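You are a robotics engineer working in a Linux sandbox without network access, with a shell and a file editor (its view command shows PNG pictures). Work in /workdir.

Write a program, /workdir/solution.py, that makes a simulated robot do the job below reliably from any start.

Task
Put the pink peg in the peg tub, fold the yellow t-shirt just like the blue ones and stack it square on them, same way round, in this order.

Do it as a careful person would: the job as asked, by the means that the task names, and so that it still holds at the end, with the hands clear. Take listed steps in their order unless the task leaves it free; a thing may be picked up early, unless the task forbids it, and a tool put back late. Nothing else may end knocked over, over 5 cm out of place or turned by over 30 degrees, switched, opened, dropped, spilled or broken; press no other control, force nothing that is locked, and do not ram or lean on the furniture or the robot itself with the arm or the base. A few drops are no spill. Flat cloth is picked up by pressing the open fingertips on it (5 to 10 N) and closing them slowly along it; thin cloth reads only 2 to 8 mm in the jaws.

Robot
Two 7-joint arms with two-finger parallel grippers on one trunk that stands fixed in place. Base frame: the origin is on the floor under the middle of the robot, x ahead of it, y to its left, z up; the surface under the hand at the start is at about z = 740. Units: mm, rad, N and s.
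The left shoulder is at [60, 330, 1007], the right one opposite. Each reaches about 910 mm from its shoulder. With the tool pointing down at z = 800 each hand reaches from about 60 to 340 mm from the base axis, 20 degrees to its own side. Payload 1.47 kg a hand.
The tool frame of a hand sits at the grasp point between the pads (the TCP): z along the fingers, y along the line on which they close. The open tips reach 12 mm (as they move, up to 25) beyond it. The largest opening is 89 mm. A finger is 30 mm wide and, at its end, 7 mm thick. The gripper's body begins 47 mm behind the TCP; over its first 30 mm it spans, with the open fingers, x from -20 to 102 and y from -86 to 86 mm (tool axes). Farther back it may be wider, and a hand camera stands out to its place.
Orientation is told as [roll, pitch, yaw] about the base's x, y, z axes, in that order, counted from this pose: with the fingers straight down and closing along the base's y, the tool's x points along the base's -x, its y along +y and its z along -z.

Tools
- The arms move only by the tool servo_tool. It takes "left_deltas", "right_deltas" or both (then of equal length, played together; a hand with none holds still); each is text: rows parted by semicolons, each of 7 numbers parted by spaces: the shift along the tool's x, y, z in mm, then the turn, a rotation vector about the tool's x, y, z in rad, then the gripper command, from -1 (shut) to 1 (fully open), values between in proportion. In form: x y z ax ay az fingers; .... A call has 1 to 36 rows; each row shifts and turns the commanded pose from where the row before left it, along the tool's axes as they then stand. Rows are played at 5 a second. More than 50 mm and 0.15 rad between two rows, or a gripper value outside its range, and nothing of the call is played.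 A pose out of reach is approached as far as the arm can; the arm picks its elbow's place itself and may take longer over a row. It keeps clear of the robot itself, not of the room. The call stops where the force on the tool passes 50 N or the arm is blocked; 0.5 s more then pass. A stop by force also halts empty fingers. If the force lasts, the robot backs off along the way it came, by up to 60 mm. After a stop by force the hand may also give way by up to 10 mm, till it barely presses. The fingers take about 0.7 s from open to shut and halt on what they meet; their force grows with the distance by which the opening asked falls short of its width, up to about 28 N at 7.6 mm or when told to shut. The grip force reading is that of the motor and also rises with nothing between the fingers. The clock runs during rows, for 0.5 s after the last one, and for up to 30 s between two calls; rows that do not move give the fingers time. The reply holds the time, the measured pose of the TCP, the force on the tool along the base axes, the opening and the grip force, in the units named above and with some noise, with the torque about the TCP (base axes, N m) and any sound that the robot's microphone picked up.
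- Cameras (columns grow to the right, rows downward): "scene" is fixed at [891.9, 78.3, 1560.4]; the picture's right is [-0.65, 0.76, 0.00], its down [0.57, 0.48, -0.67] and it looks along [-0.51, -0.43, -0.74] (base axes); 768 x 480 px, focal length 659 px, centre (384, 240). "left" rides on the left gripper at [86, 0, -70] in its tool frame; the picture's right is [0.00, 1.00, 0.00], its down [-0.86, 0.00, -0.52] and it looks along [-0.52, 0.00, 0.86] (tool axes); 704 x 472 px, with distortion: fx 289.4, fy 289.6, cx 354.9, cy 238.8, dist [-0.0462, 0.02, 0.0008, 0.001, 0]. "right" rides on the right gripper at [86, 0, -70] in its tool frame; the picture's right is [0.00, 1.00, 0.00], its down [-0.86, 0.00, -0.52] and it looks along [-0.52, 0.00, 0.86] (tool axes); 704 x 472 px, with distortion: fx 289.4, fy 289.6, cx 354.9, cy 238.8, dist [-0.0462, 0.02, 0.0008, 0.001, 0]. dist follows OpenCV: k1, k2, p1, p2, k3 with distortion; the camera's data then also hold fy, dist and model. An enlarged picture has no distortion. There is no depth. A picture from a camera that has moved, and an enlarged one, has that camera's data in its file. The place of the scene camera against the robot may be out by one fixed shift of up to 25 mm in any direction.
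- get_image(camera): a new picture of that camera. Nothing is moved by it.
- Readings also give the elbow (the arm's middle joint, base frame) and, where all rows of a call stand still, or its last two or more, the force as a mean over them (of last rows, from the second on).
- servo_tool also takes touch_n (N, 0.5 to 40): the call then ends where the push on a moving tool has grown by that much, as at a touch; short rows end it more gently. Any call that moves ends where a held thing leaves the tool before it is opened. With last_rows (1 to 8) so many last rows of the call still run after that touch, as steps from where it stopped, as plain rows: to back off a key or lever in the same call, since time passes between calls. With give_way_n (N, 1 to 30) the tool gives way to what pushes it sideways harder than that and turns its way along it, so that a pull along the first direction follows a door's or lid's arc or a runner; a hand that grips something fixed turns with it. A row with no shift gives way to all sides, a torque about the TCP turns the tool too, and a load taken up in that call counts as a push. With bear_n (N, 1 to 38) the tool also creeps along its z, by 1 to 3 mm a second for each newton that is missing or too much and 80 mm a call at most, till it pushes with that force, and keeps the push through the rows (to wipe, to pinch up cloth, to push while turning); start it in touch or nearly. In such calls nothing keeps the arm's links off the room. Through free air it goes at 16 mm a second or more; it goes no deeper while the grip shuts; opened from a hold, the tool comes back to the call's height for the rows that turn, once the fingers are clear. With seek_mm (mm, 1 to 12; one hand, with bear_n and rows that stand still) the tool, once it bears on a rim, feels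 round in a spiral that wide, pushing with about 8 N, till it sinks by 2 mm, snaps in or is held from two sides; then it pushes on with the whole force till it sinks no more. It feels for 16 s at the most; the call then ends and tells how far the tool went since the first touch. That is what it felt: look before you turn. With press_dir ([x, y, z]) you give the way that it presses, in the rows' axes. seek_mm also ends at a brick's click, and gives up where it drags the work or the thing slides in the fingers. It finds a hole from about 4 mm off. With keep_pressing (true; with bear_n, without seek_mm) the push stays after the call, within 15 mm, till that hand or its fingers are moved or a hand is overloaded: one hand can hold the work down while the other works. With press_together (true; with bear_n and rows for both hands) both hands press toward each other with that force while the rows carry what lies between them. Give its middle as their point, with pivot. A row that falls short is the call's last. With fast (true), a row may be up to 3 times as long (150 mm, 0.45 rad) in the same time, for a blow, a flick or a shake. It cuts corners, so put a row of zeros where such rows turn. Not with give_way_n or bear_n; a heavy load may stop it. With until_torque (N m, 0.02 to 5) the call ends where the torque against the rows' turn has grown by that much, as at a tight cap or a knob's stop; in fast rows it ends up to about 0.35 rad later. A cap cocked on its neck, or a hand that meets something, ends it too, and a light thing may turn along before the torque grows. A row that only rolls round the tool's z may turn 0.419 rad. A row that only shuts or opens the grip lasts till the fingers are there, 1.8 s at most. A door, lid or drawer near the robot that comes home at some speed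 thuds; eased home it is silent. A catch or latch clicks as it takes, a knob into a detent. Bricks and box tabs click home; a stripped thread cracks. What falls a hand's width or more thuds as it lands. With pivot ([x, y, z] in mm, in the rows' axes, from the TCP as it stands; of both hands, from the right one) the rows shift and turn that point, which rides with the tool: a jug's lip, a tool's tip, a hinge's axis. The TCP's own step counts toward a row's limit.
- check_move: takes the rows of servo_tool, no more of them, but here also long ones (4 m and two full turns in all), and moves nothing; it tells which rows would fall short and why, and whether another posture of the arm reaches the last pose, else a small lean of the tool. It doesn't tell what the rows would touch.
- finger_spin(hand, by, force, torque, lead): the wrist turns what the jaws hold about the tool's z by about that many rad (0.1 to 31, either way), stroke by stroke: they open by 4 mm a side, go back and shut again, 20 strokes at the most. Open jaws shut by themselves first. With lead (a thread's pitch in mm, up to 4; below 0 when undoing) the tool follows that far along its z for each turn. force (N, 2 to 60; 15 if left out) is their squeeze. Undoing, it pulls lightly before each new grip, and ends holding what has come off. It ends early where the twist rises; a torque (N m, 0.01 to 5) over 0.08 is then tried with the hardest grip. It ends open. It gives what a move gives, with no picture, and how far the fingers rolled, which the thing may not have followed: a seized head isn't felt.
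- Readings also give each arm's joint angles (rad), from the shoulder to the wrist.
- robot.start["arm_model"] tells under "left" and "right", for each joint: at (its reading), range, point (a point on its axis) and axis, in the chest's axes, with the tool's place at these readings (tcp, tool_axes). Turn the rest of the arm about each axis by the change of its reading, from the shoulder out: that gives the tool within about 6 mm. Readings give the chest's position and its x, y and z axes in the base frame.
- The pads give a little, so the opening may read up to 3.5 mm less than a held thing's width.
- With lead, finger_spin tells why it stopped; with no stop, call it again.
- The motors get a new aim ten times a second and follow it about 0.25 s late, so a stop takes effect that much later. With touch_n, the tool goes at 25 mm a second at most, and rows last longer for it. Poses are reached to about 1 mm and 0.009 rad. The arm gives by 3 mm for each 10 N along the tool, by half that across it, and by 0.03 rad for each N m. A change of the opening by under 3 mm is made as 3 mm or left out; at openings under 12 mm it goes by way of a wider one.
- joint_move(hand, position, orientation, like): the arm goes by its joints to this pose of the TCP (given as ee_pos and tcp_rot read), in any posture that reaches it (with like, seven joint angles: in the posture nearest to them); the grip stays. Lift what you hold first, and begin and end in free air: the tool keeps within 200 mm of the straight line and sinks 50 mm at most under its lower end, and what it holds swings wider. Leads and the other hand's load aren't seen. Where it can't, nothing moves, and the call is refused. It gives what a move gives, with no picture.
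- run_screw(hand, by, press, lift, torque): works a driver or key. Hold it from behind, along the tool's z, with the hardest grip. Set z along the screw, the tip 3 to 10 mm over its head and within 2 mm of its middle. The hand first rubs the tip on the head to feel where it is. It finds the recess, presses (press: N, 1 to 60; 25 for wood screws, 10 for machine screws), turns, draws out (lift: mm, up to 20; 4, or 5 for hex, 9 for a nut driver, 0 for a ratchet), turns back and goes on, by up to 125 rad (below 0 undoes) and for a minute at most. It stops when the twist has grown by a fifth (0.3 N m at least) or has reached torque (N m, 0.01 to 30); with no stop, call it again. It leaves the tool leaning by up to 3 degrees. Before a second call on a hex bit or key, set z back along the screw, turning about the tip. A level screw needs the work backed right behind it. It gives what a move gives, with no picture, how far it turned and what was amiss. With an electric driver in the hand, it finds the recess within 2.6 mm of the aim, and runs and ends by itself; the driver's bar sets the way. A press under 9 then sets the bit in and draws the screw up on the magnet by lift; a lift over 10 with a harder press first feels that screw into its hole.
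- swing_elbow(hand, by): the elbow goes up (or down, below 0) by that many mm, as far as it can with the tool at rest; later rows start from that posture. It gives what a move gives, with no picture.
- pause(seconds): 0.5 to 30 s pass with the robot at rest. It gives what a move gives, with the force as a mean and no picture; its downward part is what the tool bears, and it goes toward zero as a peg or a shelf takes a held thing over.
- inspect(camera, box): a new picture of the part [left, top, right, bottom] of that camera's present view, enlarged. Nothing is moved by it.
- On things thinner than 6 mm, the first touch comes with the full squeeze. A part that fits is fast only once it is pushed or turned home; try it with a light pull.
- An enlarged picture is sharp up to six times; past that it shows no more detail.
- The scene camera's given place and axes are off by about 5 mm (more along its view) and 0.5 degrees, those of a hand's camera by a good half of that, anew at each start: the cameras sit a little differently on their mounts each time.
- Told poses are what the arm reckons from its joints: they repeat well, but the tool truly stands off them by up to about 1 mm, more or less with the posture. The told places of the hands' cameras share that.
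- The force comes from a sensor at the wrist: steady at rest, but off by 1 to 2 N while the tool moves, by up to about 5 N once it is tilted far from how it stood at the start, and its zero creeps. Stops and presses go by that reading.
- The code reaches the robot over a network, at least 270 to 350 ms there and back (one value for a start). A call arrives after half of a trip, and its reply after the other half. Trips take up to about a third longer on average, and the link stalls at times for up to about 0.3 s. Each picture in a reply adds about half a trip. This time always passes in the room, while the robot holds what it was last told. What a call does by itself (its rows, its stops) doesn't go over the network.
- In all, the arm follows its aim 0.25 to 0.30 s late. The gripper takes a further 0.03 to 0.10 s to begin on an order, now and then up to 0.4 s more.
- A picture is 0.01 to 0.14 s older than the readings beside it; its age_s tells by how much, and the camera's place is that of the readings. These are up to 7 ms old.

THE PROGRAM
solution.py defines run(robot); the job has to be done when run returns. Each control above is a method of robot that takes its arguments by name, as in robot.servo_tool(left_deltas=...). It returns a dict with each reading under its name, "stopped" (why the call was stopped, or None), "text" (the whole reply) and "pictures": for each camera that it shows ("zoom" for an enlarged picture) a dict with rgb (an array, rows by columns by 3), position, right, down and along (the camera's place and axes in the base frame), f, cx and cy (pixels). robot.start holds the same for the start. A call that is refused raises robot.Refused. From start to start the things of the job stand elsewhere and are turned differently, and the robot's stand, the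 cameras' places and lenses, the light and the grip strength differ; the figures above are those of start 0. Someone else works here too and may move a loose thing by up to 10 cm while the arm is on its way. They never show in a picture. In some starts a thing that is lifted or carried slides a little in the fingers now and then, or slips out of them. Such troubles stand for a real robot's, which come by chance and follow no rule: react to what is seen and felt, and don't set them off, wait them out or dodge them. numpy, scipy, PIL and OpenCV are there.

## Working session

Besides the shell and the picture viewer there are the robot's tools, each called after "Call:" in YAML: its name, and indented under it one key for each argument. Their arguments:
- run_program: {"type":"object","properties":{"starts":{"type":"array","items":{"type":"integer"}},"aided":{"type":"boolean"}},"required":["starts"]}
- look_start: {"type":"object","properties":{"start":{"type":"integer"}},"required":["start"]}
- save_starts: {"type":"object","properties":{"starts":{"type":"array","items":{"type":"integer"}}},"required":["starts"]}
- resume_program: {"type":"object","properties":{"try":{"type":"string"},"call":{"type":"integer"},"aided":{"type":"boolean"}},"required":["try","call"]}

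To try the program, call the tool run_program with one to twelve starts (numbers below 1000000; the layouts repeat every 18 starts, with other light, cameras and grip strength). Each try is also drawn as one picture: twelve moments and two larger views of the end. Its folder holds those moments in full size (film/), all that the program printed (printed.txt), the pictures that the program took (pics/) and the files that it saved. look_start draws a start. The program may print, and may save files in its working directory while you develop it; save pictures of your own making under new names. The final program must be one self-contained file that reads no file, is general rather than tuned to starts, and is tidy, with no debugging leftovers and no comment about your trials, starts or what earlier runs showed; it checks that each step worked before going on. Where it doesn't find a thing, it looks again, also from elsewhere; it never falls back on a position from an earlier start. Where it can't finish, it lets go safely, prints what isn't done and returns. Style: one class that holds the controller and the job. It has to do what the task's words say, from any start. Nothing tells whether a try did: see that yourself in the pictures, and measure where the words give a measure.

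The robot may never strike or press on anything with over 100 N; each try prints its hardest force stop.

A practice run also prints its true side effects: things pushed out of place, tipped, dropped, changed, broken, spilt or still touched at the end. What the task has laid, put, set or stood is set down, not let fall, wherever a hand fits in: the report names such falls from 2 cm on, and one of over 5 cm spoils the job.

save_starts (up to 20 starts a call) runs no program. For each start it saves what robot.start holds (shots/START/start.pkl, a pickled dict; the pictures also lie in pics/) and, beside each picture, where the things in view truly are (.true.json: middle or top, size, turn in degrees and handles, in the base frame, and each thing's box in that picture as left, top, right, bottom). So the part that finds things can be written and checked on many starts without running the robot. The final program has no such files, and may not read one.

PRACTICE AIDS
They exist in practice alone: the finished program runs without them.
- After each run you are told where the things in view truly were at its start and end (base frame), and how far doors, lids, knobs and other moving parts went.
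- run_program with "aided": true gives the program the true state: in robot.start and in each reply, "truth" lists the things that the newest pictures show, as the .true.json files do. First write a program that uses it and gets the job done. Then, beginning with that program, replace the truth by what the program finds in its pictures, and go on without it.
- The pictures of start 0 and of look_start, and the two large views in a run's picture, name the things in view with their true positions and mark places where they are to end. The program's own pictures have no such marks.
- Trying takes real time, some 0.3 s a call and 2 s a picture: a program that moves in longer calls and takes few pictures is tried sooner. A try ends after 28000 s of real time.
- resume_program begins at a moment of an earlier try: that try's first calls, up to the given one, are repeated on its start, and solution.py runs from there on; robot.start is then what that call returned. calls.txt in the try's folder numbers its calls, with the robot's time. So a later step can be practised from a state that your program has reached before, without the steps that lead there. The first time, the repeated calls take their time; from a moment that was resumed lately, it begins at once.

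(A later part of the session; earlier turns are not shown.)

View /tmp/m.png

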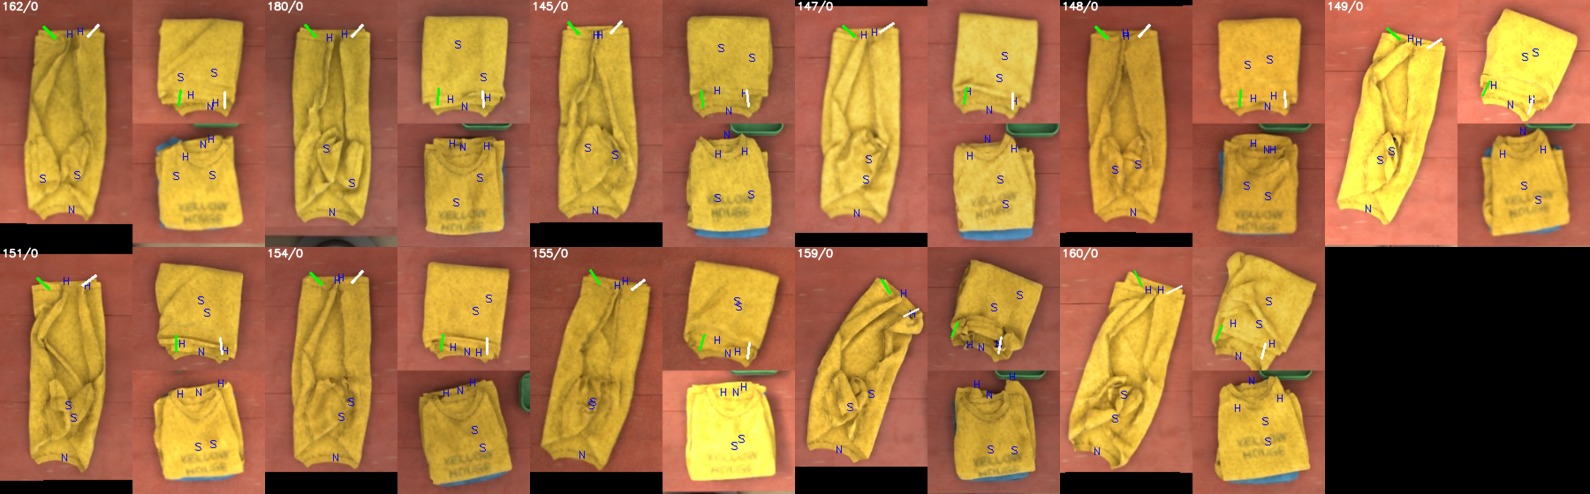

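```bash
cd /workdir && wc -l dev/core.py dev/exp.py dev/wrap.py && sed -n 1,420p dev/core.py
```

```text
 1091 dev/core.py
   29 dev/exp.py
   72 dev/wrap.py
 1192 total
"""Puts the peg in its tub, then spreads, folds and stacks the yellow t-shirt."""
import itertools

import cv2
import numpy as np
from scipy.spatial.transform import Rotation

PI = np.pi
LEFT, RIGHT = HANDS = ('left', 'right')
TABLE = 740.0                       # height of the table top
TIP = 24.3                          # from the TCP to the tips of nearly shut fingers
REACH = 634.0                       # longest distance from shoulder to wrist that is asked for
DOWN = np.diag([-1.0, 1.0, -1.0])   # tool axes at zero roll, pitch and yaw
UP = np.array([0, 0, 1.0, 0, 0, 0])
CELL = 2.0                          # the table map: rows run along x, columns along y
MAP_X, MAP_Y = np.arange(200, 1100, CELL), np.arange(-1000, 1000, CELL)
HUES = {'yellow': (30, 75, 115), 'green': (85, 170, 60), 'blue': (180, 240, 75),
        'pink': (295, 354, 80), 'red': (357, 384, 80)}      # hue from, hue to, least saturation
LEAST_AREA = {'yellow': 6000, 'green': 3500, 'blue': 15000, 'pink': 350, 'red': 40000}
BODY, LENGTH = 312.0, 442.0         # width and length of the spread shirt's body
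LAYING = [(115, 108), (85, 85), (70, 73), (55, 62), (40, 50), (25, 38), (6, 22), (0, 8)]
PILE = 42.0                         # height of the pile


class ShirtJob:
    """A pose is (x, y, z of the fingertips, yaw, lean toward x, lean toward y)."""

    def __init__(self, robot):
        self.robot = robot
        self.now = robot.start
        chest, axes = np.array(self.now['chest position']), np.array(self.now['chest axes'])
        self.shoulder = {h: chest + np.array(self.now['arm_model'][h]['point'][1]) @ axes for h in HANDS}
        self.grip = dict.fromkeys(HANDS, 89.0)
        self.seen = {}              # colour -> table points of that thing, as last seen
        self.edge = np.inf          # x of the table's near edge

    # ------------------------------------------------------------------ geometry

    @staticmethod
    def unit(v):
        return np.asarray(v, float) / (np.linalg.norm(v) + 1e-9)

    @staticmethod
    def heading(v):
        return np.arctan2(v[1], v[0])

    @staticmethod
    def along(angle):
        return np.array([np.cos(angle), np.sin(angle)])

    @staticmethod
    def wrap(angle):
        return (angle + PI) % (2 * PI) - PI

    @staticmethod
    def axes(pose):
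        lean, yaw = Rotation.from_rotvec([[pose[5], -pose[4], 0], [0, 0, pose[3]]]).as_matrix()
        return lean @ yaw @ DOWN

    def tcp(self, pose):
        return pose[:3] - TIP * self.axes(pose)[:, 2]

    def bearing(self, hand, xy):
        return self.heading(np.asarray(xy)[:2] - self.shoulder[hand][:2])

    def reaches(self, hand, pose):
        tool = self.axes(pose)[:, 2]
        wrist = pose[:3] - (247 + TIP) * tool - self.shoulder[hand]
        depth = wrist @ tool
        return np.hypot(depth, np.linalg.norm(wrist - depth * tool) - 76) < REACH

    def leaning(self, hand, xy, z, yaw=PI, base=(0, 0)):
        """The pose that leans away from the shoulder, from a base lean on, as little as the reach asks; or None."""
        bearing = self.bearing(hand, xy)
        yaw = bearing + PI + np.clip(yaw - bearing - PI, -2.3, 2.3)
        for lean in np.arange(0, 1.51, 0.05):
            pose = np.array([*xy, z, yaw, *(base + lean * self.along(bearing))])
            if self.reaches(hand, pose):
                return pose
        return None

    def within_reach(self, hand, pose):
        """The pose itself, or one that leans more or falls a little short of it."""
        if pose is not None and self.reaches(hand, pose):
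            return pose
        for short in [] if pose is None else range(0, 26, 5):
            xy = pose[:2] - short * self.along(self.bearing(hand, pose))
            nearer = self.leaning(hand, xy, pose[2], pose[3], pose[4:])
            if nearer is not None and (self.tilt(nearer) < 1 or short == 25):
                return nearer
        raise RuntimeError(f'a pose is out of the {hand} arm\'s reach')

    @staticmethod
    def shifted(pose, shift, height=0):
        return pose + np.array([*shift, height, 0, 0, 0])

    def backed(self, pose, distance):
        return pose - np.array([*(distance * self.axes(pose)[:, 2]), 0, 0, 0])

    def lifted_clear(self, pose, floor):
        """The pose, raised as far as the gripper's body needs to stay off the floor."""
        body = np.array([(x, y, -47 - TIP) for x in (-20, 102) for y in (-70, 70)]) @ self.axes(pose)[2]
        return pose + max(floor + 6 - pose[2] - body.min(), 0) * UP

    def moved(self, pose, xy, height, turn):
        """The pose, brought to xy, raised and turned."""
        spin = np.stack([self.along(turn), self.along(turn + PI / 2)], 1)
        return np.array([*xy, pose[2] + height, pose[3] + turn, *(spin @ pose[4:])])

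    def pinch_pose(self, hand, xy, closing, freedom=1.5, z=TABLE + 3, tilts=(0, 0.7)):
        """A pose with the fingertips at xy that closes about along the given heading, or None."""
        options = []
        bearing = self.bearing(hand, xy)
        for turn in np.arange(-freedom, freedom + 0.01, 0.1):
            yaw = bearing + PI / 2 + (closing + turn - bearing - PI) % PI
            outward, across = -self.along(yaw), self.along(yaw + PI / 2)
            for roll in (0, 0.15 * np.sign(across @ self.along(bearing))):
                for tilt in np.arange(max(tilts[0], 0), tilts[1] + 0.01, 0.05):
                    pose = np.array([*(xy + min(10, 80 * tilt) * outward), z + 10 * np.sin(tilt), yaw,
                                     *(tilt * outward + roll * across)])
                    if self.reaches(hand, pose + 30 * UP):
                        options.append((0.5 * turn ** 2 + tilt ** 2 + 0.3 * tilt + abs(roll), len(options), pose))
                        break
        return min(options)[2] if options else None

    # ------------------------------------------------------------------ moving

    def call(self, tool, **arguments):
        try:
            reply = getattr(self.robot, tool)(**arguments)
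        except self.robot.Refused as refusal:
            raise RuntimeError(f'{tool} was refused: {refusal}') from None
        if 'left_ee_pos' in reply:
            self.now = reply
        return reply

    def pose(self, hand):
        axes = Rotation.from_euler('xyz', self.now[hand + '_tcp_rot']).as_matrix() @ DOWN
        tips = np.array(self.now[hand + '_ee_pos']) + TIP * axes[:, 2]
        lean = self.unit(axes[:2, 2]) * np.arccos(np.clip(-axes[2, 2], -1, 1))
        yaw = self.heading(-(Rotation.from_rotvec([-lean[1], lean[0], 0]).as_matrix() @ axes)[:2, 0])
        wrist = self.now[hand + '_joint angles'][6] * (1 if hand == LEFT else -1)
        near = self.bearing(hand, tips) + PI + wrist
        return np.array([*tips, near + self.wrap(yaw - near), *lean])

    def row(self, start, end, width):
        axes = self.axes(start)
        shift = axes.T @ (self.tcp(end) - self.tcp(start))
        turn = Rotation.from_matrix(axes.T @ self.axes(end)).as_rotvec()
        return ' '.join(f'{v:.4f}' for v in (*shift, *turn, np.clip(2 * width / 89 - 1, -1, 1)))

    def move(self, *steps, hands=None, **options):
        """Plays steps: dicts with a pose for each hand that moves, and 'grip' (mm), 'pace' (mm a row), 'rows'."""
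        hands = hands or [h for h in HANDS if any(h in step for step in steps)]
        at = {h: self.pose(h) for h in hands}
        rows = {h: [] for h in hands}
        for step in steps:
            change = {h: self.within_reach(h, step[h]) - at[h] if h in step else np.zeros(6) for h in hands}
            count = step.get('rows', 1)
            for d in change.values():
                lean = np.linalg.norm(d[4:])
                count = max(count, (np.linalg.norm(d[:3]) + TIP * lean) / step.get('pace', 48),
                            np.hypot(abs(d[3]) + 0.6 * lean, lean) / (0.4 if step.get('pace', 0) > 50 else 0.14))
            count = int(np.ceil(count))
            for h, d in change.items():
                self.grip[h] = step.get('grip', self.grip[h])
                rows[h] += [self.row(at[h] + d * i / count, at[h] + d * (i + 1) / count, self.grip[h])
                            for i in range(count)]
                at[h] = at[h] + d
        feeling = 'touch_n' in options or 'bear_n' in options
        for first in range(0, len(rows[hands[0]]), 36):
            reply = self.call('servo_tool', **options,
                              **{h + '_deltas': '; '.join(rows[h][first:first + 36]) for h in hands})
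            if reply['stopped']:
                break
        if not feeling and (reply['stopped'] or any(np.linalg.norm(self.pose(h)[:3] - at[h][:3]) > 15 for h in hands)):
            raise RuntimeError(f'a move fell short ({reply["stopped"] or "no way there"})')
        return reply

    def swing(self, hand, pose):
        """Goes through free air by the joints, into the posture with the elbow up."""
        pose = self.within_reach(hand, pose)
        bearing, side = self.bearing(hand, pose), -1 if hand == LEFT else 1
        turn = Rotation.from_matrix(self.axes(pose) @ DOWN).as_euler('xyz')
        self.call('joint_move', hand=hand, position=self.tcp(pose).tolist(), orientation=turn.tolist(),
                  like=[side * bearing, 0.2, 0, 1.6, 0, 1.3, -side * (pose[3] - bearing - PI)])
        if np.linalg.norm(self.pose(hand)[:3] - pose[:3]) > 15:
            raise RuntimeError(f'the {hand} arm did not arrive')

    def park(self, hand):
        pose = self.leaning(hand, (self.shoulder[hand][:2] + (450, 0)) * (1, 1.4), TABLE + 250)
        if np.linalg.norm(self.pose(hand)[:3] - pose[:3]) > 15:
            self.swing(hand, pose)

    # ------------------------------------------------------------------ seeing

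    @staticmethod
    def project(picture, points):
        ray = points - np.array(picture['position'])
        depth = np.maximum(ray @ np.array(picture['along']), 1)
        x, y = ray @ np.array(picture['right']) / depth, ray @ np.array(picture['down']) / depth
        k1, k2, p1, p2, k3 = picture['dist']
        r2 = np.minimum(x * x + y * y, 3)
        gain = 1 + r2 * (k1 + r2 * (k2 + r2 * k3))
        return (picture['cx'] + picture['f'] * (x * gain + 2 * p1 * x * y + p2 * (r2 + 2 * x * x)),
                picture['cy'] + picture['fy'] * (y * gain + 2 * p2 * x * y + p1 * (r2 + 2 * y * y)))

    def top_view(self, picture, z):
        """The picture laid on the map at that height, and the cells that it shows clear of the fingers."""
        grid = np.stack([*np.meshgrid(MAP_X, MAP_Y, indexing='ij'), np.full((len(MAP_X), len(MAP_Y)), z)], -1)
        u, v = (c.astype(np.float32) for c in self.project(picture, grid))
        shown = (u > 1) & (u < picture['rgb'].shape[1] - 2) & (v > 1) & (v < picture['cy'] + 40)
        return cv2.remap(np.ascontiguousarray(picture['rgb']), u, v, cv2.INTER_LINEAR) * shown[..., None], shown

    @staticmethod
    def disc(radius):
        return cv2.getStructuringElement(cv2.MORPH_ELLIPSE, (2 * radius + 1,) * 2)

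    @staticmethod
    def coloured(view, colour):
        hsv = cv2.cvtColor(view, cv2.COLOR_RGB2HSV_FULL)
        low, high, saturation = HUES[colour]
        return ((hsv[..., 0] * (360 / 256) - low) % 360 < high - low) & (hsv[..., 1] > saturation) & (hsv[..., 2] > 35)

    def patch(self, view, colour):
        """The largest patch of that colour in a top view, with its holes filled, or None."""
        mask = cv2.morphologyEx(self.coloured(view, colour).astype(np.uint8), cv2.MORPH_CLOSE, self.disc(1))
        mask = cv2.morphologyEx(mask, cv2.MORPH_OPEN, self.disc(1))
        outlines = cv2.findContours(mask, cv2.RETR_EXTERNAL, cv2.CHAIN_APPROX_NONE)[0]
        outline = max(outlines, key=cv2.contourArea, default=None)
        if outline is None or cv2.contourArea(outline) * CELL ** 2 < LEAST_AREA[colour]:
            return None
        return cv2.drawContours(np.zeros_like(mask), [outline], 0, 1, -1)

    @staticmethod
    def points(mask):
        return np.argwhere(mask) * CELL + (MAP_X[0], MAP_Y[0])

    @staticmethod
    def outline(mask):
        outline = cv2.findContours(mask, cv2.RETR_EXTERNAL, cv2.CHAIN_APPROX_NONE)[0][0]
        return outline[:, 0, ::-1] * CELL + (MAP_X[0], MAP_Y[0])

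    def cut_off(self, mask, shown):
        return (cv2.dilate(mask, self.disc(2)) > 0) & ~shown

    def remember(self, view, shown):
        for colour in HUES:
            mask = self.patch(view, colour)
            if mask is None:
                continue
            if colour == 'red':
                near = np.percentile(self.points(mask)[:, 0], 0.3)
                beyond = shown[MAP_X < near - 12][-1:, mask.any(0)]
                self.edge = near if beyond.any() else min(self.edge, near)
            elif colour not in self.seen or not self.cut_off(mask, shown).any():
                if colour != 'blue' or mask.sum() * CELL ** 2 > 33000:
                    self.seen[colour] = self.points(mask)

    def clearance(self, xy, colours=('blue', 'green')):
        return min(np.linalg.norm(self.seen[colour][::3] - xy, axis=1).min() for colour in colours)

    def floor(self, xy):
        return TABLE + PILE * (self.clearance(xy, ['blue']) < 4)

    def view_pose(self, hand, xy):
        """A high pose from which the hand's camera has xy in the middle of what it sees."""
        for z in (465, 420, 360, 300):
            for lean in np.arange(0.3, 0.75, 0.1):
                pose = np.array([0, xy[1], TABLE + z, PI, lean, 0])
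                camera = self.axes(pose) @ (86, 0, -70 - TIP)
                pose[0] = max(xy[0] - camera[0] - (z + camera[2]) * np.tan(lean - 0.3), 330)
                if self.reaches(hand, pose):
                    return pose
        return None

    def look_from_above(self, xy, z):
        hand = LEFT if xy[1] > -60 else RIGHT
        self.park(RIGHT if hand == LEFT else LEFT)
        pose = self.view_pose(hand, np.minimum(xy, (720, 600)))
        if pose is None:
            raise RuntimeError('no view is within reach')
        self.swing(hand, pose)
        if self.grip[hand] < 89:
            self.move({'grip': 89, 'rows': 2}, hands=[hand])
        return self.top_view(self.call('get_image', camera=hand)['pictures'][hand], z)

    def find(self, colour, z=TABLE + 4, near=None):
        """Looks for a thing, first where it is expected, then all over the table; gives its patch and the view."""
        if near is None and colour in self.seen:
            near = self.seen[colour].mean(0)
        sweep = [(x, y) for x in (560, 720) for y in (0, 450, -450)]
        for xy in ([] if near is None else [near]) + sweep:
            view, shown = self.look_from_above(xy, z)
            mask = self.patch(view, colour)
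            if mask is not None:
                break
        else:
            raise RuntimeError(f'the {colour} thing is nowhere to be seen')
        for _ in range(2):
            cut = self.cut_off(mask, shown)
            if cut.any():
                more, more_shown = self.look_from_above((self.points(cut).mean(0) + self.points(mask).mean(0)) / 2, z)
                view, shown = np.where(shown[..., None], view, more), shown | more_shown
                mask = self.patch(view, colour)
        self.remember(view, shown)
        self.seen[colour] = self.points(mask)
        return mask, view

    def box(self, points):
        """Middle, heading of the long side, length and width of the least rectangle round the points."""
        middle, size, angle = cv2.minAreaRect(points.astype(np.float32))
        return np.array(middle), np.radians(angle + 90 * (size[1] > size[0])), max(size), min(size)

    def glance(self, hand, colour, z):
        """Where that thing is in the hand's present view, or None."""
        view, _ = self.top_view(self.call('get_image', camera=hand)['pictures'][hand], z)
        mask = self.patch(view, colour)
        if mask is None:
            return None
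        self.seen[colour] = self.points(mask)
        return self.box(self.seen[colour])

    # ------------------------------------------------------------------ the peg

    def peg_in_tub(self):
        tub = self.box(self.points(self.find('green', TABLE + 20)[0]))
        peg = self.box(self.points(self.find('pink', TABLE + 12)[0]))
        return np.linalg.norm(peg[0] - tub[0]) < tub[3] / 2

    def peg_pose(self, hand, box, freedom, least_tilt=0.0):
        return self.pinch_pose(hand, box[0], box[1] + PI / 2, freedom, self.floor(box[0]) + 3, (least_tilt, 0.7))

    @staticmethod
    def tilt(pose):
        return np.linalg.norm(pose[4:])

    def plan_peg(self, peg):
        """The hand and the pose to take the peg with, tilted much as it will have to be at the tub."""
        options = []
        for hand in HANDS:
            goal = self.peg_pose(hand, self.box(self.seen['green']), 0.5)
            pose = self.peg_pose(hand, peg, 0.6, 0 if goal is None else self.tilt(goal) - 0.2)
            if pose is not None:
                distance = np.linalg.norm(peg[0] - self.shoulder[hand][:2])
                options.append((self.tilt(pose) + (goal is None) + distance / 5000, hand, pose))
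        if not options:
            raise RuntimeError('the peg is out of reach')
        return min(options)[1:]

    def reach_for_peg(self):
        """Brings a hand over the peg, following it if it has been moved; gives the hand, its goal and the peg."""
        peg = self.box(self.seen['pink'])
        for _ in range(5):
            hand, pose = self.plan_peg(peg)
            self.park(RIGHT if hand == LEFT else LEFT)
            if np.linalg.norm((self.pose(hand) - self.backed(pose, 110)) * (1, 1, 1, 100, 0, 0)) > 60:
                self.swing(hand, self.backed(pose, 190))
            self.move({hand: self.backed(pose, 110), 'grip': 60})
            before, peg = peg, self.glance(hand, 'pink', self.floor(peg[0]) + 12)
            if peg is None:
                break
            if np.linalg.norm(peg[0] - before[0]) < 4 and abs(np.sin(peg[1] - before[1])) < 0.1:
                return hand, pose, peg
        raise RuntimeError('the peg is no longer where it was')

    def in_tub(self, xy):
        return self.clearance(xy, ['green']) < 2 * CELL

    def room(self, xy, in_tub):
        """How far xy is from the pile and from the tub's wall, on that side of the wall."""
        rim = cv2.convexHull(self.seen['green'].astype(np.float32))
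        return cv2.pointPolygonTest(rim, (float(xy[0]), float(xy[1])), True) if in_tub else self.clearance(xy)

    def draw_peg_clear(self, hand, pose, peg):
        """Slides the peg away from the tub's wall and the pile, under the shut fingertips."""
        in_tub = self.in_tub(peg[0])
        ways = [(25 if in_tub else 55) * self.along(angle) for angle in np.arange(0, 2 * PI, PI / 8)]
        way = max(ways, key=lambda way: self.room(peg[0] + way / 2, in_tub) + self.room(peg[0] + way, in_tub))
        self.move({hand: pose + 55 * UP, 'grip': 0, 'rows': 4})
        self.move({hand: pose, 'pace': 4}, touch_n=3)
        if self.pose(hand)[2] < pose[2] + 24:
            self.move({hand: self.shifted(self.pose(hand), way), 'pace': 8}, bear_n=3)
        self.move({hand: self.backed(self.pose(hand) + 30 * UP, 120)})

    def take_peg(self):
        hand, pose, peg = self.reach_for_peg()
        in_tub = self.in_tub(peg[0])
        width = (32 if in_tub else 42) + 30 * abs(np.sin(pose[3] - peg[1]))
        finger = (width / 2 + 4) * self.along(pose[3] + PI / 2)
        room = min(self.room(peg[0] + finger, in_tub), self.room(peg[0] - finger, in_tub))
        if room < 13 and self.floor(peg[0]) == TABLE:
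            self.draw_peg_clear(hand, pose, peg)
            raise RuntimeError('the peg lay too near the tub\'s wall or the pile')
        self.move({hand: pose + (30 if room > 30 and not in_tub else 50) * UP, 'grip': width, 'rows': 3})
        self.move({hand: pose, 'pace': 5}, touch_n=4)
        if self.pose(hand)[2] > pose[2] + 20:
            raise RuntimeError('the fingers met something beside the peg')
        self.move({'grip': 0}, hands=[hand])
        self.move({hand: pose + 25 * UP, 'pace': 15}, {hand: self.backed(pose + 25 * UP, 140)})
        if not 7 < self.now[hand + '_grip_width'] < 30:
            raise RuntimeError('the peg is not in the hand')
        return hand, self.tilt(pose)

    def bare_spot(self):
        """A bare place on the table that both hands reach."""
        things = [colour for colour in ('yellow', 'green', 'blue') if colour in self.seen]
        spots = [np.array([x, y]) for x in np.arange(self.edge + 70, 660, 30) for y in range(-180, 210, 30)]
        return max(spots, key=lambda s: min(self.clearance(s, things), 60) - abs(s[1]) / 10), 0

    def move_peg(self):
        """Carries the peg to the tub or, where that hand can't get there, to a place for the other hand."""
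        hand, tilt = self.take_peg()
        tub = self.box(self.seen['green'])
        for _ in range(4):
            pose = None if tub is None else self.peg_pose(hand, tub, 0.5, tilt - 0.2)
            if pose is None:
                pose = self.peg_pose(hand, self.bare_spot(), 1.5, tilt - 0.2)
                self.move({hand: self.backed(pose, 170), 'pace': 35})
                break
```

```bash
cd /workdir && sed -n 420,780p dev/core.py
```

```text
                break
            self.move({hand: self.backed(pose, 170), 'pace': 35})
            before, tub = tub, self.glance(hand, 'green', TABLE + 25)
            if tub is not None and np.linalg.norm(tub[0] - before[0]) < 8:
                break
        self.move({hand: pose + 55 * UP, 'pace': 30})
        self.move({hand: pose, 'pace': 4}, touch_n=3)
        self.move({'grip': 36, 'rows': 2}, {hand: pose + 55 * UP, 'pace': 25},
                  {hand: self.backed(pose + 30 * UP, 140)})

    def put_peg_away(self):
        """Sets the peg down in the tub; one that has fallen into it is taken up and set down anew."""
        fallen = False
        for attempt in range(10):
            try:
                if self.peg_in_tub() and (not fallen or attempt == 9):
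                    return
                fallen = True
                self.move_peg()
                fallen = False
            except RuntimeError as trouble:
                self.recover(trouble)
        raise RuntimeError('the peg would not go into the tub')

    # ------------------------------------------------------------------ handling cloth

    def pinch(self, poses, width=36, creep=None):
        """Presses the open fingertips on the cloth at these poses and closes them; creep is a shift while closing."""
        hands = [h for h in HANDS if h in poses]
        poses = {h: self.within_reach(h, poses[h]) for h in hands}
        above = {h: self.backed(poses[h] + 30 * UP, 140) for h in hands}
        height = 30 if all(self.clearance(poses[h][:2]) > 28 for h in hands) else 60
        for hand in HANDS:
            self.park(hand)
        for hand in [] if creep is None else hands:
            self.swing(hand, above[hand])
        self.move({**above, 'grip': width}, {**{h: poses[h] + height * UP for h in hands}, 'pace': 40})
        self.move({**{h: poses[h] - 4 * UP for h in hands}, 'pace': 5}, touch_n=4)
        gap = max(self.pose(h)[2] - poses[h][2] for h in hands) if len(hands) > 1 else 0
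        steps, widths = [{'rows': 2 + int(max(gap, 0) / 3)}], range(width - 10, 27, -10)
        for done, narrower in enumerate(widths, 1):
            steps.append({'grip': narrower})
            if np.any(creep):
                steps.append({h: self.shifted(self.pose(h), creep * done / len(widths)) for h in hands})
        self.move(*steps, {'grip': 0}, hands=hands, bear_n=7)
        self.check_hold(hands)
        return {h: self.pose(h) for h in hands}

    def check_hold(self, hands):
        if not all(0.8 < self.now[h + '_grip_width'] < 20 for h in hands):
            raise RuntimeError('the cloth is not in the hand')

    def let_go(self, hands, width=36, stroke=(0, 0), rise=0):
        """Opens these hands and lifts them, after a stroke that lays the pinched end of the cloth flat."""
        at = {h: self.shifted(self.pose(h), stroke, rise) for h in hands}
        self.move(*[{h: self.pose(h) + rise * UP for h in hands}] * bool(rise),
                  {'grip': width}, *[{**at, 'pace': 12}] * bool(np.any(stroke)),
                  {**{h: at[h] + 30 * UP for h in hands}, 'pace': 30},
                  {h: self.backed(at[h] + 40 * UP, 130) for h in hands})

    def set_down(self, hands):
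        """Lowers what these hands hold onto a free part of the table."""
        at = {h: self.pose(h) for h in hands}
        x, y, z = np.min([at[h][:3] for h in hands], 0)
        shift = (max(self.edge + 10 + (z - TABLE) / 3 - x, 0), max(self.free_from() - 10 - y, 0))
        if max(shift) > 5 or z > TABLE + 100:
            high = max(TABLE + 100 - z, 0)
            self.move({h: at[h] + high * UP for h in hands}, {h: self.shifted(at[h], shift, high) for h in hands},
                      {h: self.shifted(at[h], shift, TABLE + 100 - z) for h in hands})
        self.move({**{h: self.shifted(at[h], shift, TABLE + 5 - z) for h in hands}, 'pace': 5}, touch_n=3)

    def recover(self, trouble):
        """Lifts the empty hands, then sets down whatever is held and lets go of it."""
        print('retrying:', trouble)
        holding = [h for h in HANDS if self.grip[h] == 0 and self.now[h + '_grip_width'] > 0.8]
        empty = [h for h in HANDS if h not in holding and (self.grip[h] == 0 or self.pose(h)[2] < TABLE + 130)]
        for action, hands in [(self.let_go, empty), (self.set_down, holding), (self.let_go, holding)]:
            try:
                if hands:
                    action(hands)
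            except RuntimeError as further:
                print('while letting go:', further)

    def free_from(self):
        """The least y for a hand beside the pile and the tub."""
        return max(self.seen[colour][:, 1].max() for colour in ('blue', 'green')) + 40

    def pair(self, middle, heading, span, z, turns):
        """Poses of two hands; heading points from the right one to the left, turns are their yaws against it."""
        return {h: self.leaning(h, middle + side * span / 2 * self.along(heading), z, heading + turns[h])
                for h, side in ((LEFT, 1), (RIGHT, -1))}

    def pair_poses(self, left, right, turn=0.0, tilts=(0, 0.7)):
        """Pinch poses for two points; they close along the line between them, turned outward by turn. Or None."""
        heading = self.heading(left - right)
        poses = {h: self.pinch_pose(h, xy, heading + side * turn, 1.5 if turn == 0 else 0.8, tilts=tilts)
                 for h, xy, side in ((LEFT, left, 1), (RIGHT, right, -1))}
        return poses if left[1] > right[1] - 110 and all(p is not None for p in poses.values()) else None

    def hang(self, poses):
        """Lifts the cloth by two points and draws it taut between them; gives the span and the hands' turns."""
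        at = self.pinch(poses)
        between = at[LEFT][:2] - at[RIGHT][:2]
        span, heading = np.linalg.norm(between), PI / 2 + self.wrap(self.heading(between) - PI / 2)
        start = (at[LEFT][:2] + at[RIGHT][:2]) / 2
        turns = {h: at[h][3] - heading for h in HANDS}
        self.move({**{h: at[h] + 60 * UP for h in HANDS}, 'pace': 30})
        self.check_hold(HANDS)
        end = np.array([self.edge + 130, max(0, self.free_from() + span / 2)])
        self.move(*[self.pair(start + (end - start) * t, heading + (PI / 2 - heading) * t, span - 10,
                              TABLE + 60 + 400 * t, turns) for t in (0.25, 0.5, 0.75, 1)])
        self.check_hold(HANDS)
        end[1] = max(0, self.free_from() + 280)
        self.move({**self.pair(end, PI / 2, 560, TABLE + 460, turns), 'pace': 5}, touch_n=2.2)
        return self.pose(LEFT)[1] - self.pose(RIGHT)[1] - 6, turns

    def lay(self, span, turns):
        """Lays the hanging cloth down by drawing it toward the robot; gives where the held points end."""
        end = np.array([self.edge + 20, max(0, self.free_from() + span / 2 + 10)])
        path = [(self.farthest(end, span, turns), 452), (45, 45), (0, 9)]
        self.move(*[{**self.pair(end + (d, 0), PI / 2, span, TABLE + z, turns), 'pace': 48 if z > 450 else 35}
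                    for d, z in path])
        return self.end_lay()

    def farthest(self, end, span, turns):
        return next((far for far in range(460, 0, -10) if all(
            p is not None for p in self.pair(end + (far, 0), PI / 2, span, TABLE + 452, turns).values())), 0)

    def shirt_place(self):
        """The frame at the collar of the spread shirt, heading to its hem; askew if that brings the hem in reach."""
        options = []
        for heading in np.arange(0, -0.31, -0.05):
            frame = (np.array([self.edge - 6 - 70 * heading, max(0, self.free_from() + 230)]), heading)
            distance = max(np.linalg.norm(self.world(frame, side * 75, LENGTH - 10) - self.shoulder[h][:2])
                           for h, side in ((LEFT, 1), (RIGHT, -1)))
            if heading == 0 or self.clearance(self.world(frame, -BODY / 2, LENGTH)) > 55:
                options.append((max(distance, 815), -heading, frame))
        return min(options)[2]

    def lay_away(self, span, turns):
        """Draws the shirt by its hem over the table's edge, away from the robot, till the collar is on the table."""
        frame = self.shirt_place()
        steps = []
        for d, z in [(-45, 452), (-45, 365), (110, 300), (300, 130), (395, 50), (LENGTH - 7, 9)]:
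            poses = self.pair(self.world(frame, 0, d), frame[1] + PI / 2, span, TABLE + z, turns)
            steps.append({h: self.lifted_clear(self.within_reach(h, poses[h]), TABLE) for h in HANDS})
        self.move(steps[0], {'rows': 3}, *[{**step, 'pace': 30} for step in steps[1:]])
        return self.end_lay()

    def lay_sideways(self, span, turns):
        """Lays the held hem down along x, the right hand nearer, so that the hands can change corners."""
        end = np.array([self.edge + 25 + span / 2, max(40, self.free_from() + 10)])
        turns = {h: np.clip(turns[h], PI / 2, PI + 0.5) for h in HANDS}
        starts = [self.pair(end + (0, far), 0, span, TABLE + LENGTH, turns) for far in range(300, 0, -10)]
        self.move(self.pair(end + (0, 100), PI / 4, span, TABLE + LENGTH + 10, turns),
                  next((s for s in starts if all(p is not None for p in s.values())), starts[-1]),
                  {**self.pair(end + (0, 45), 0, span, TABLE + 45, turns), 'pace': 40},
                  {**self.pair(end, 0, span, TABLE + 9, turns), 'pace': 30})
        return self.end_lay()

    def end_lay(self):
        self.check_hold(HANDS)
        ends = [self.pose(h)[:2] for h in HANDS]
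        self.let_go(HANDS)
        return ends

    def string_out(self, mask):
        """Lifts the cloth by an outlying point and lays it in a line, with that point at the left end."""
        outline, middle = self.outline(mask)[::8], self.points(mask).mean(0)
        spots = (self.inside(mask, p) for p in outline[np.argsort(-np.linalg.norm(outline - middle, axis=1))])
        spots = itertools.chain(filter(None, spots), [(self.seen['blue'].mean(0), 0)])
        poses = ((h, self.pinch_pose(h, xy, inward + PI / 2, z=self.floor(xy) + 3)) for xy, inward in spots for h in HANDS)
        hand, pose = next(((h, pose) for h, pose in poses if pose is not None), (LEFT, None))
        at = self.pinch({hand: pose})[hand]
        self.move({hand: at + 120 * UP})
        self.check_hold([hand])
        start = np.array([self.edge + 120, max(self.free_from() + 20, -240)])
        path = [(start + (0, 100), 540), (start, 520), (start + (0, 440), 50), (start + (0, 480), 9)]
        if hand == RIGHT:
            path = [(np.minimum(p, (np.inf, 330)), z) for p, z in path]
        self.move({hand: at + 300 * UP}, {hand: self.leaning(hand, (at[:2] + path[0][0]) / 2, TABLE + 440)},
                  *[{hand: self.leaning(hand, p, TABLE + z), 'pace': 45} for p, z in path])
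        self.check_hold([hand])
        self.let_go([hand])

    def inside(self, mask, corner, least=13):
        """The spot a little way into the cloth from a corner, on the table and clear of pile and tub, and that way."""
        points = self.points(mask)
        inward = self.unit(points[np.linalg.norm(points - corner, axis=1) < 35].mean(0) - corner)
        spots = (np.maximum(corner + depth * inward, (self.edge + 8, -np.inf)) for depth in range(least, 64, 4))
        return next(((spot, self.heading(inward)) for spot in spots
                     if self.clearance(spot) > 38 and np.linalg.norm(points - spot, axis=1).min() < CELL), None)

    def carry_over(self, xy, shift, closing, width=36, stroke=(0, 0)):
        """Pinches the cloth with the nearer hand and carries it over in an arc."""
        poses = {h: self.pinch_pose(h, xy, closing, 0.8, self.floor(xy) + 3, (0, 0.85)) for h in HANDS}
        hand = min(HANDS, key=lambda h: np.inf if poses[h] is None else
                   np.linalg.norm(xy + shift / 2 - self.shoulder[h][:2]))
        at = self.pinch({hand: poses[hand]}, width)[hand]
        self.move(*[{hand: self.shifted(at, shift * (t / 2 + (1 - np.cos(PI * t)) / 4),
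                                        0.42 * np.linalg.norm(shift) * np.sin(PI * t) + 8 * t), 'pace': 40}
                    for t in np.linspace(0, 1, 9)[1:]])
        self.check_hold([hand])
        self.let_go([hand], 30, stroke)

    def draw_in_reach(self, left, right):
        """Has the one of two points that is farther from its hand drawn toward it by the other hand."""
        ways = [(xy, self.shoulder[h][:2] - xy) for h, xy in ((LEFT, left), (RIGHT, right))]
        xy, way = max(ways, key=lambda option: np.linalg.norm(option[1]))
        self.carry_over(xy, max(np.linalg.norm(way) - 850, 25) * self.unit(way), PI / 2)

    # ------------------------------------------------------------------ spreading

    def local(self, points, frame):
        """Points as (to the left, up the shirt) in a frame of (origin, heading of the shirt's axis)."""
        return (points - frame[0]) @ np.stack([self.along(frame[1] + PI / 2), self.along(frame[1])], 1)

    def world(self, frame, u, v):
        return frame[0] + u * self.along(frame[1] + PI / 2) + v * self.along(frame[1])

    def find_hem(self, mask):
        """The frame at the middle of the hem, if one end of the patch is as wide and square as the body."""
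        points, cells = self.points(mask), BODY * 130 / CELL ** 2
        options = []
        for heading in np.radians(np.arange(-180, 180, 1.5)):
            u, v = self.local(points, (0, heading)).T
            start = np.partition(v, 250)[250] - 3
            end = v < start + 130
            middle = np.median(u[end])
            fitting = (end & (v > start) & (abs(u - middle) < BODY / 2)).sum()
            if v.max() - start > 230:
                options.append(((cells + end.sum() - 2 * fitting) / cells, heading, middle, start))
        misfit, heading, middle, start = min(options, default=(1, 0, 0, 0))
        return (self.world((0, heading), middle, start), heading) if misfit < 0.075 else None

    def sides(self, mask, frame, depths):
        """The right and the left border of the patch at these depths up the shirt."""
        u, v = self.local(self.points(mask), frame).T
        bands = [u[abs(v - depth) < 3] for depth in depths]
        return np.array([(b.min() - 1, b.max() + 1) if len(b) else (0, 0) for b in bands]).T

    def aligned(self, frame, depths, offsets):
        """The frame, moved and turned so that its axis follows these offsets."""
        slope, shift = np.polyfit(depths, offsets, 1)
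        return self.world(frame, shift, 0), frame[1] + np.arctan(slope)

    def lies_flat(self, mask, hem):
        """The frame along the body's middle if the shirt lies open from hem to collar, else None."""
        depths = np.arange(30, 221, 10)
        right, left = self.sides(mask, hem, depths)
        frame = self.aligned(hem, depths, (left + right) / 2)
        u, v = self.local(self.points(mask), frame).T
        length = v[abs(u) < 70].max()
        shoulders = self.sides(mask, frame, length - np.array([150, 110, 70]))
        flat = (np.median(left - right) > BODY - 14 and length > LENGTH - 34 and v.max() < length + 12
                and shoulders[0].max() < -110 and shoulders[1].min() > 110)
        return frame if flat else None

    def shows_print(self, view, frame, depths):
        """Whether, at these depths up the shirt, its middle has rows that are darker than the cloth beside them."""
        shade = cv2.GaussianBlur(view[..., 1].astype(np.float32), (0, 0), 1)
        u, v = np.meshgrid(np.arange(-80, 81, 2), np.arange(*depths, 2))
        cells = (self.world(frame, u[..., None], v[..., None]) - (MAP_X[0], MAP_Y[0])) / CELL
        rows = shade[cells[..., 0].round().astype(int), cells[..., 1].round().astype(int)]
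        ratio = rows[:, abs(u[0]) < 40].mean(1) / rows[:, abs(u[0]) > 60].mean(1)
        return np.sort(ratio)[:15].mean() < 0.91 * np.percentile(ratio, 80)

    def hem_corners(self, mask, hem, depth=9):
        """Spots just inside the left and the right end of the hem."""
        u, v = self.local(self.outline(mask), hem).T
        ends = [u[np.argmax(np.where(v < v.min() + 100, side * u - v, -1e3))] - side * 18 for side in (1, -1)]
        return [self.world(hem, end, v[abs(u - end) < 4].min(initial=v.min() + 100) + depth) for end in ends]

    def corners(self, mask):
        """The corners of the patch's hull, each with its angle."""
        hull = cv2.convexHull(cv2.findNonZero(mask))
        filled = self.points(cv2.fillConvexPoly(np.zeros_like(mask), hull, 1))
        corners = cv2.approxPolyDP(hull, 6, True)[:, 0, ::-1] * CELL + (MAP_X[0], MAP_Y[0])
        return [(c, 2 * (np.linalg.norm(filled - c, axis=1) < 70).sum() * (CELL / 70) ** 2) for c in corners]

    def far_pair(self, mask, last):
        """Pinch poses for two corners that lie far apart and far from the line that was held last, or None."""
        def held(corner):
            return last is not None and min(np.linalg.norm(corner - end) for end in last) < 90

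        def worth(pair):
            ends = np.array([corner for corner, _ in pair])
            span = np.linalg.norm(ends[0] - ends[1])
            if last is None:
                return span
            low, high = sorted(abs(self.local(ends, (last[1], self.heading(last[0] - last[1])))[:, 0]))
            bluntness = sum(1.4 if held(corner) else angle for corner, angle in pair)
            return high + low * (high - low < 80) + 0.5 * span - 150 * bluntness

        corners = sorted(self.corners(mask), key=lambda c: -c[0][1])
        if last is not None:
            limit = max(2.3, min([angle for c, angle in corners if not held(c)], default=0) + 0.05)
            corners = [(c, angle) for c, angle in corners if angle < limit or held(c)]
        for (a, _), (b, _) in sorted(itertools.combinations(corners, 2), key=worth, reverse=True):
            spots = [self.inside(mask, a), self.inside(mask, b)]
            if np.linalg.norm(a - b) > 200 and not (held(a) and held(b)) and all(spots):
                poses = self.pair_poses(spots[0][0], spots[1][0]) or self.pair_poses(spots[1][0], spots[0][0])
                if poses:
                    return poses
        return None

    def hem_poses(self, mask, hem, last, change):
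        """Pinch poses for the hem's corners; with change, each hand gets the corner that the other one held."""
        corners = [np.maximum(xy, (self.edge + 8, -np.inf)) for xy in self.hem_corners(mask, hem)]
        if min(map(self.clearance, corners)) < 25:
            return None
        if change and np.linalg.norm(corners[0] - last[0]) < np.linalg.norm(corners[1] - last[0]):
            corners = corners[::-1]
        options = (self.pair_poses(*pair, turn) for pair in (corners, corners[::-1]) for turn in (PI / 2 - 0.15, 0))
        return next(filter(None, options), None)

    def spread(self):
        """Lays the shirt out flat, front down, with its collar toward the robot; gives its patch and frame."""
        last, wrong_side, changing, lays, hem_lays = None, False, False, None, 0
        for _ in range(self.cycles):
            try:
                mask, view = self.find('yellow')
                hem = self.find_hem(mask)
                frame = hem and self.lies_flat(mask, hem)
                if frame and abs(self.wrap(frame[1] - PI)) < 0.5:
                    wrong_side = self.shows_print(view, frame, (180, 320))
                    if not wrong_side and -30 < self.world(frame, 0, LENGTH)[0] - self.edge < 90:
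                        return mask, frame
                poses = hem and (frame or hem_lays < 3) and self.hem_poses(mask, hem, last, changing)
                if poses and wrong_side:
                    last, wrong_side, changing = self.lay_sideways(*self.hang(poses)), False, True
                elif poses:
                    last, changing, hem_lays = self.lay_away(*self.hang(poses)), False, hem_lays + 1
                else:
                    heaped = lays is None and mask.sum() * CELL ** 2 < 50000
                    poses = None if heaped or (lays or 0) > 3 else self.far_pair(mask, last)
                    last = self.lay(*self.hang(poses)) if poses else self.string_out(mask)
                    lays, changing, hem_lays = (lays or 0) + 1 if poses else 0, False, 0
                self.expect_shirt(170 if changing else 230)
            except RuntimeError as trouble:
                last, changing = None, False
                self.recover(trouble)
        raise RuntimeError('the shirt would not lie flat')

    def expect_shirt(self, depth):
        self.seen['yellow'] = np.array([[self.edge + depth, max(0, self.free_from() + 200)]])

    # ------------------------------------------------------------------ folding

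    def flap(self, mask, frame, side, lines, depth):
        """The hem corner and the sleeve, as far as they lie beyond their fold lines: each a spot and its shift."""
        outline = self.outline(mask)
        u, v = self.local(outline, frame).T
        corner = np.argmax(np.where(v < 100, side * u - v, -1e3))
        border = side * min(side * self.sides(mask, frame, v[corner] + np.array([10, 20, 30]))[(side + 1) // 2])
        sleeve = np.argmax(np.where((v > 270) & (v < 390), side * u - 0.2 * abs(v - 310), -1e3))
        tip = self.inside(mask, outline[sleeve], depth + 9)
        spots = [(border - side * depth, v[corner] + 18), self.local(tip[0], frame) if tip else (u[sleeve], v[sleeve])]
        return [(self.world(frame, *spot), (2 * (line - spot[0]) + side * 18) * self.along(frame[1] + PI / 2))
                for spot, line in zip(spots, lines) if side * (spot[0] - line) > 36]
```

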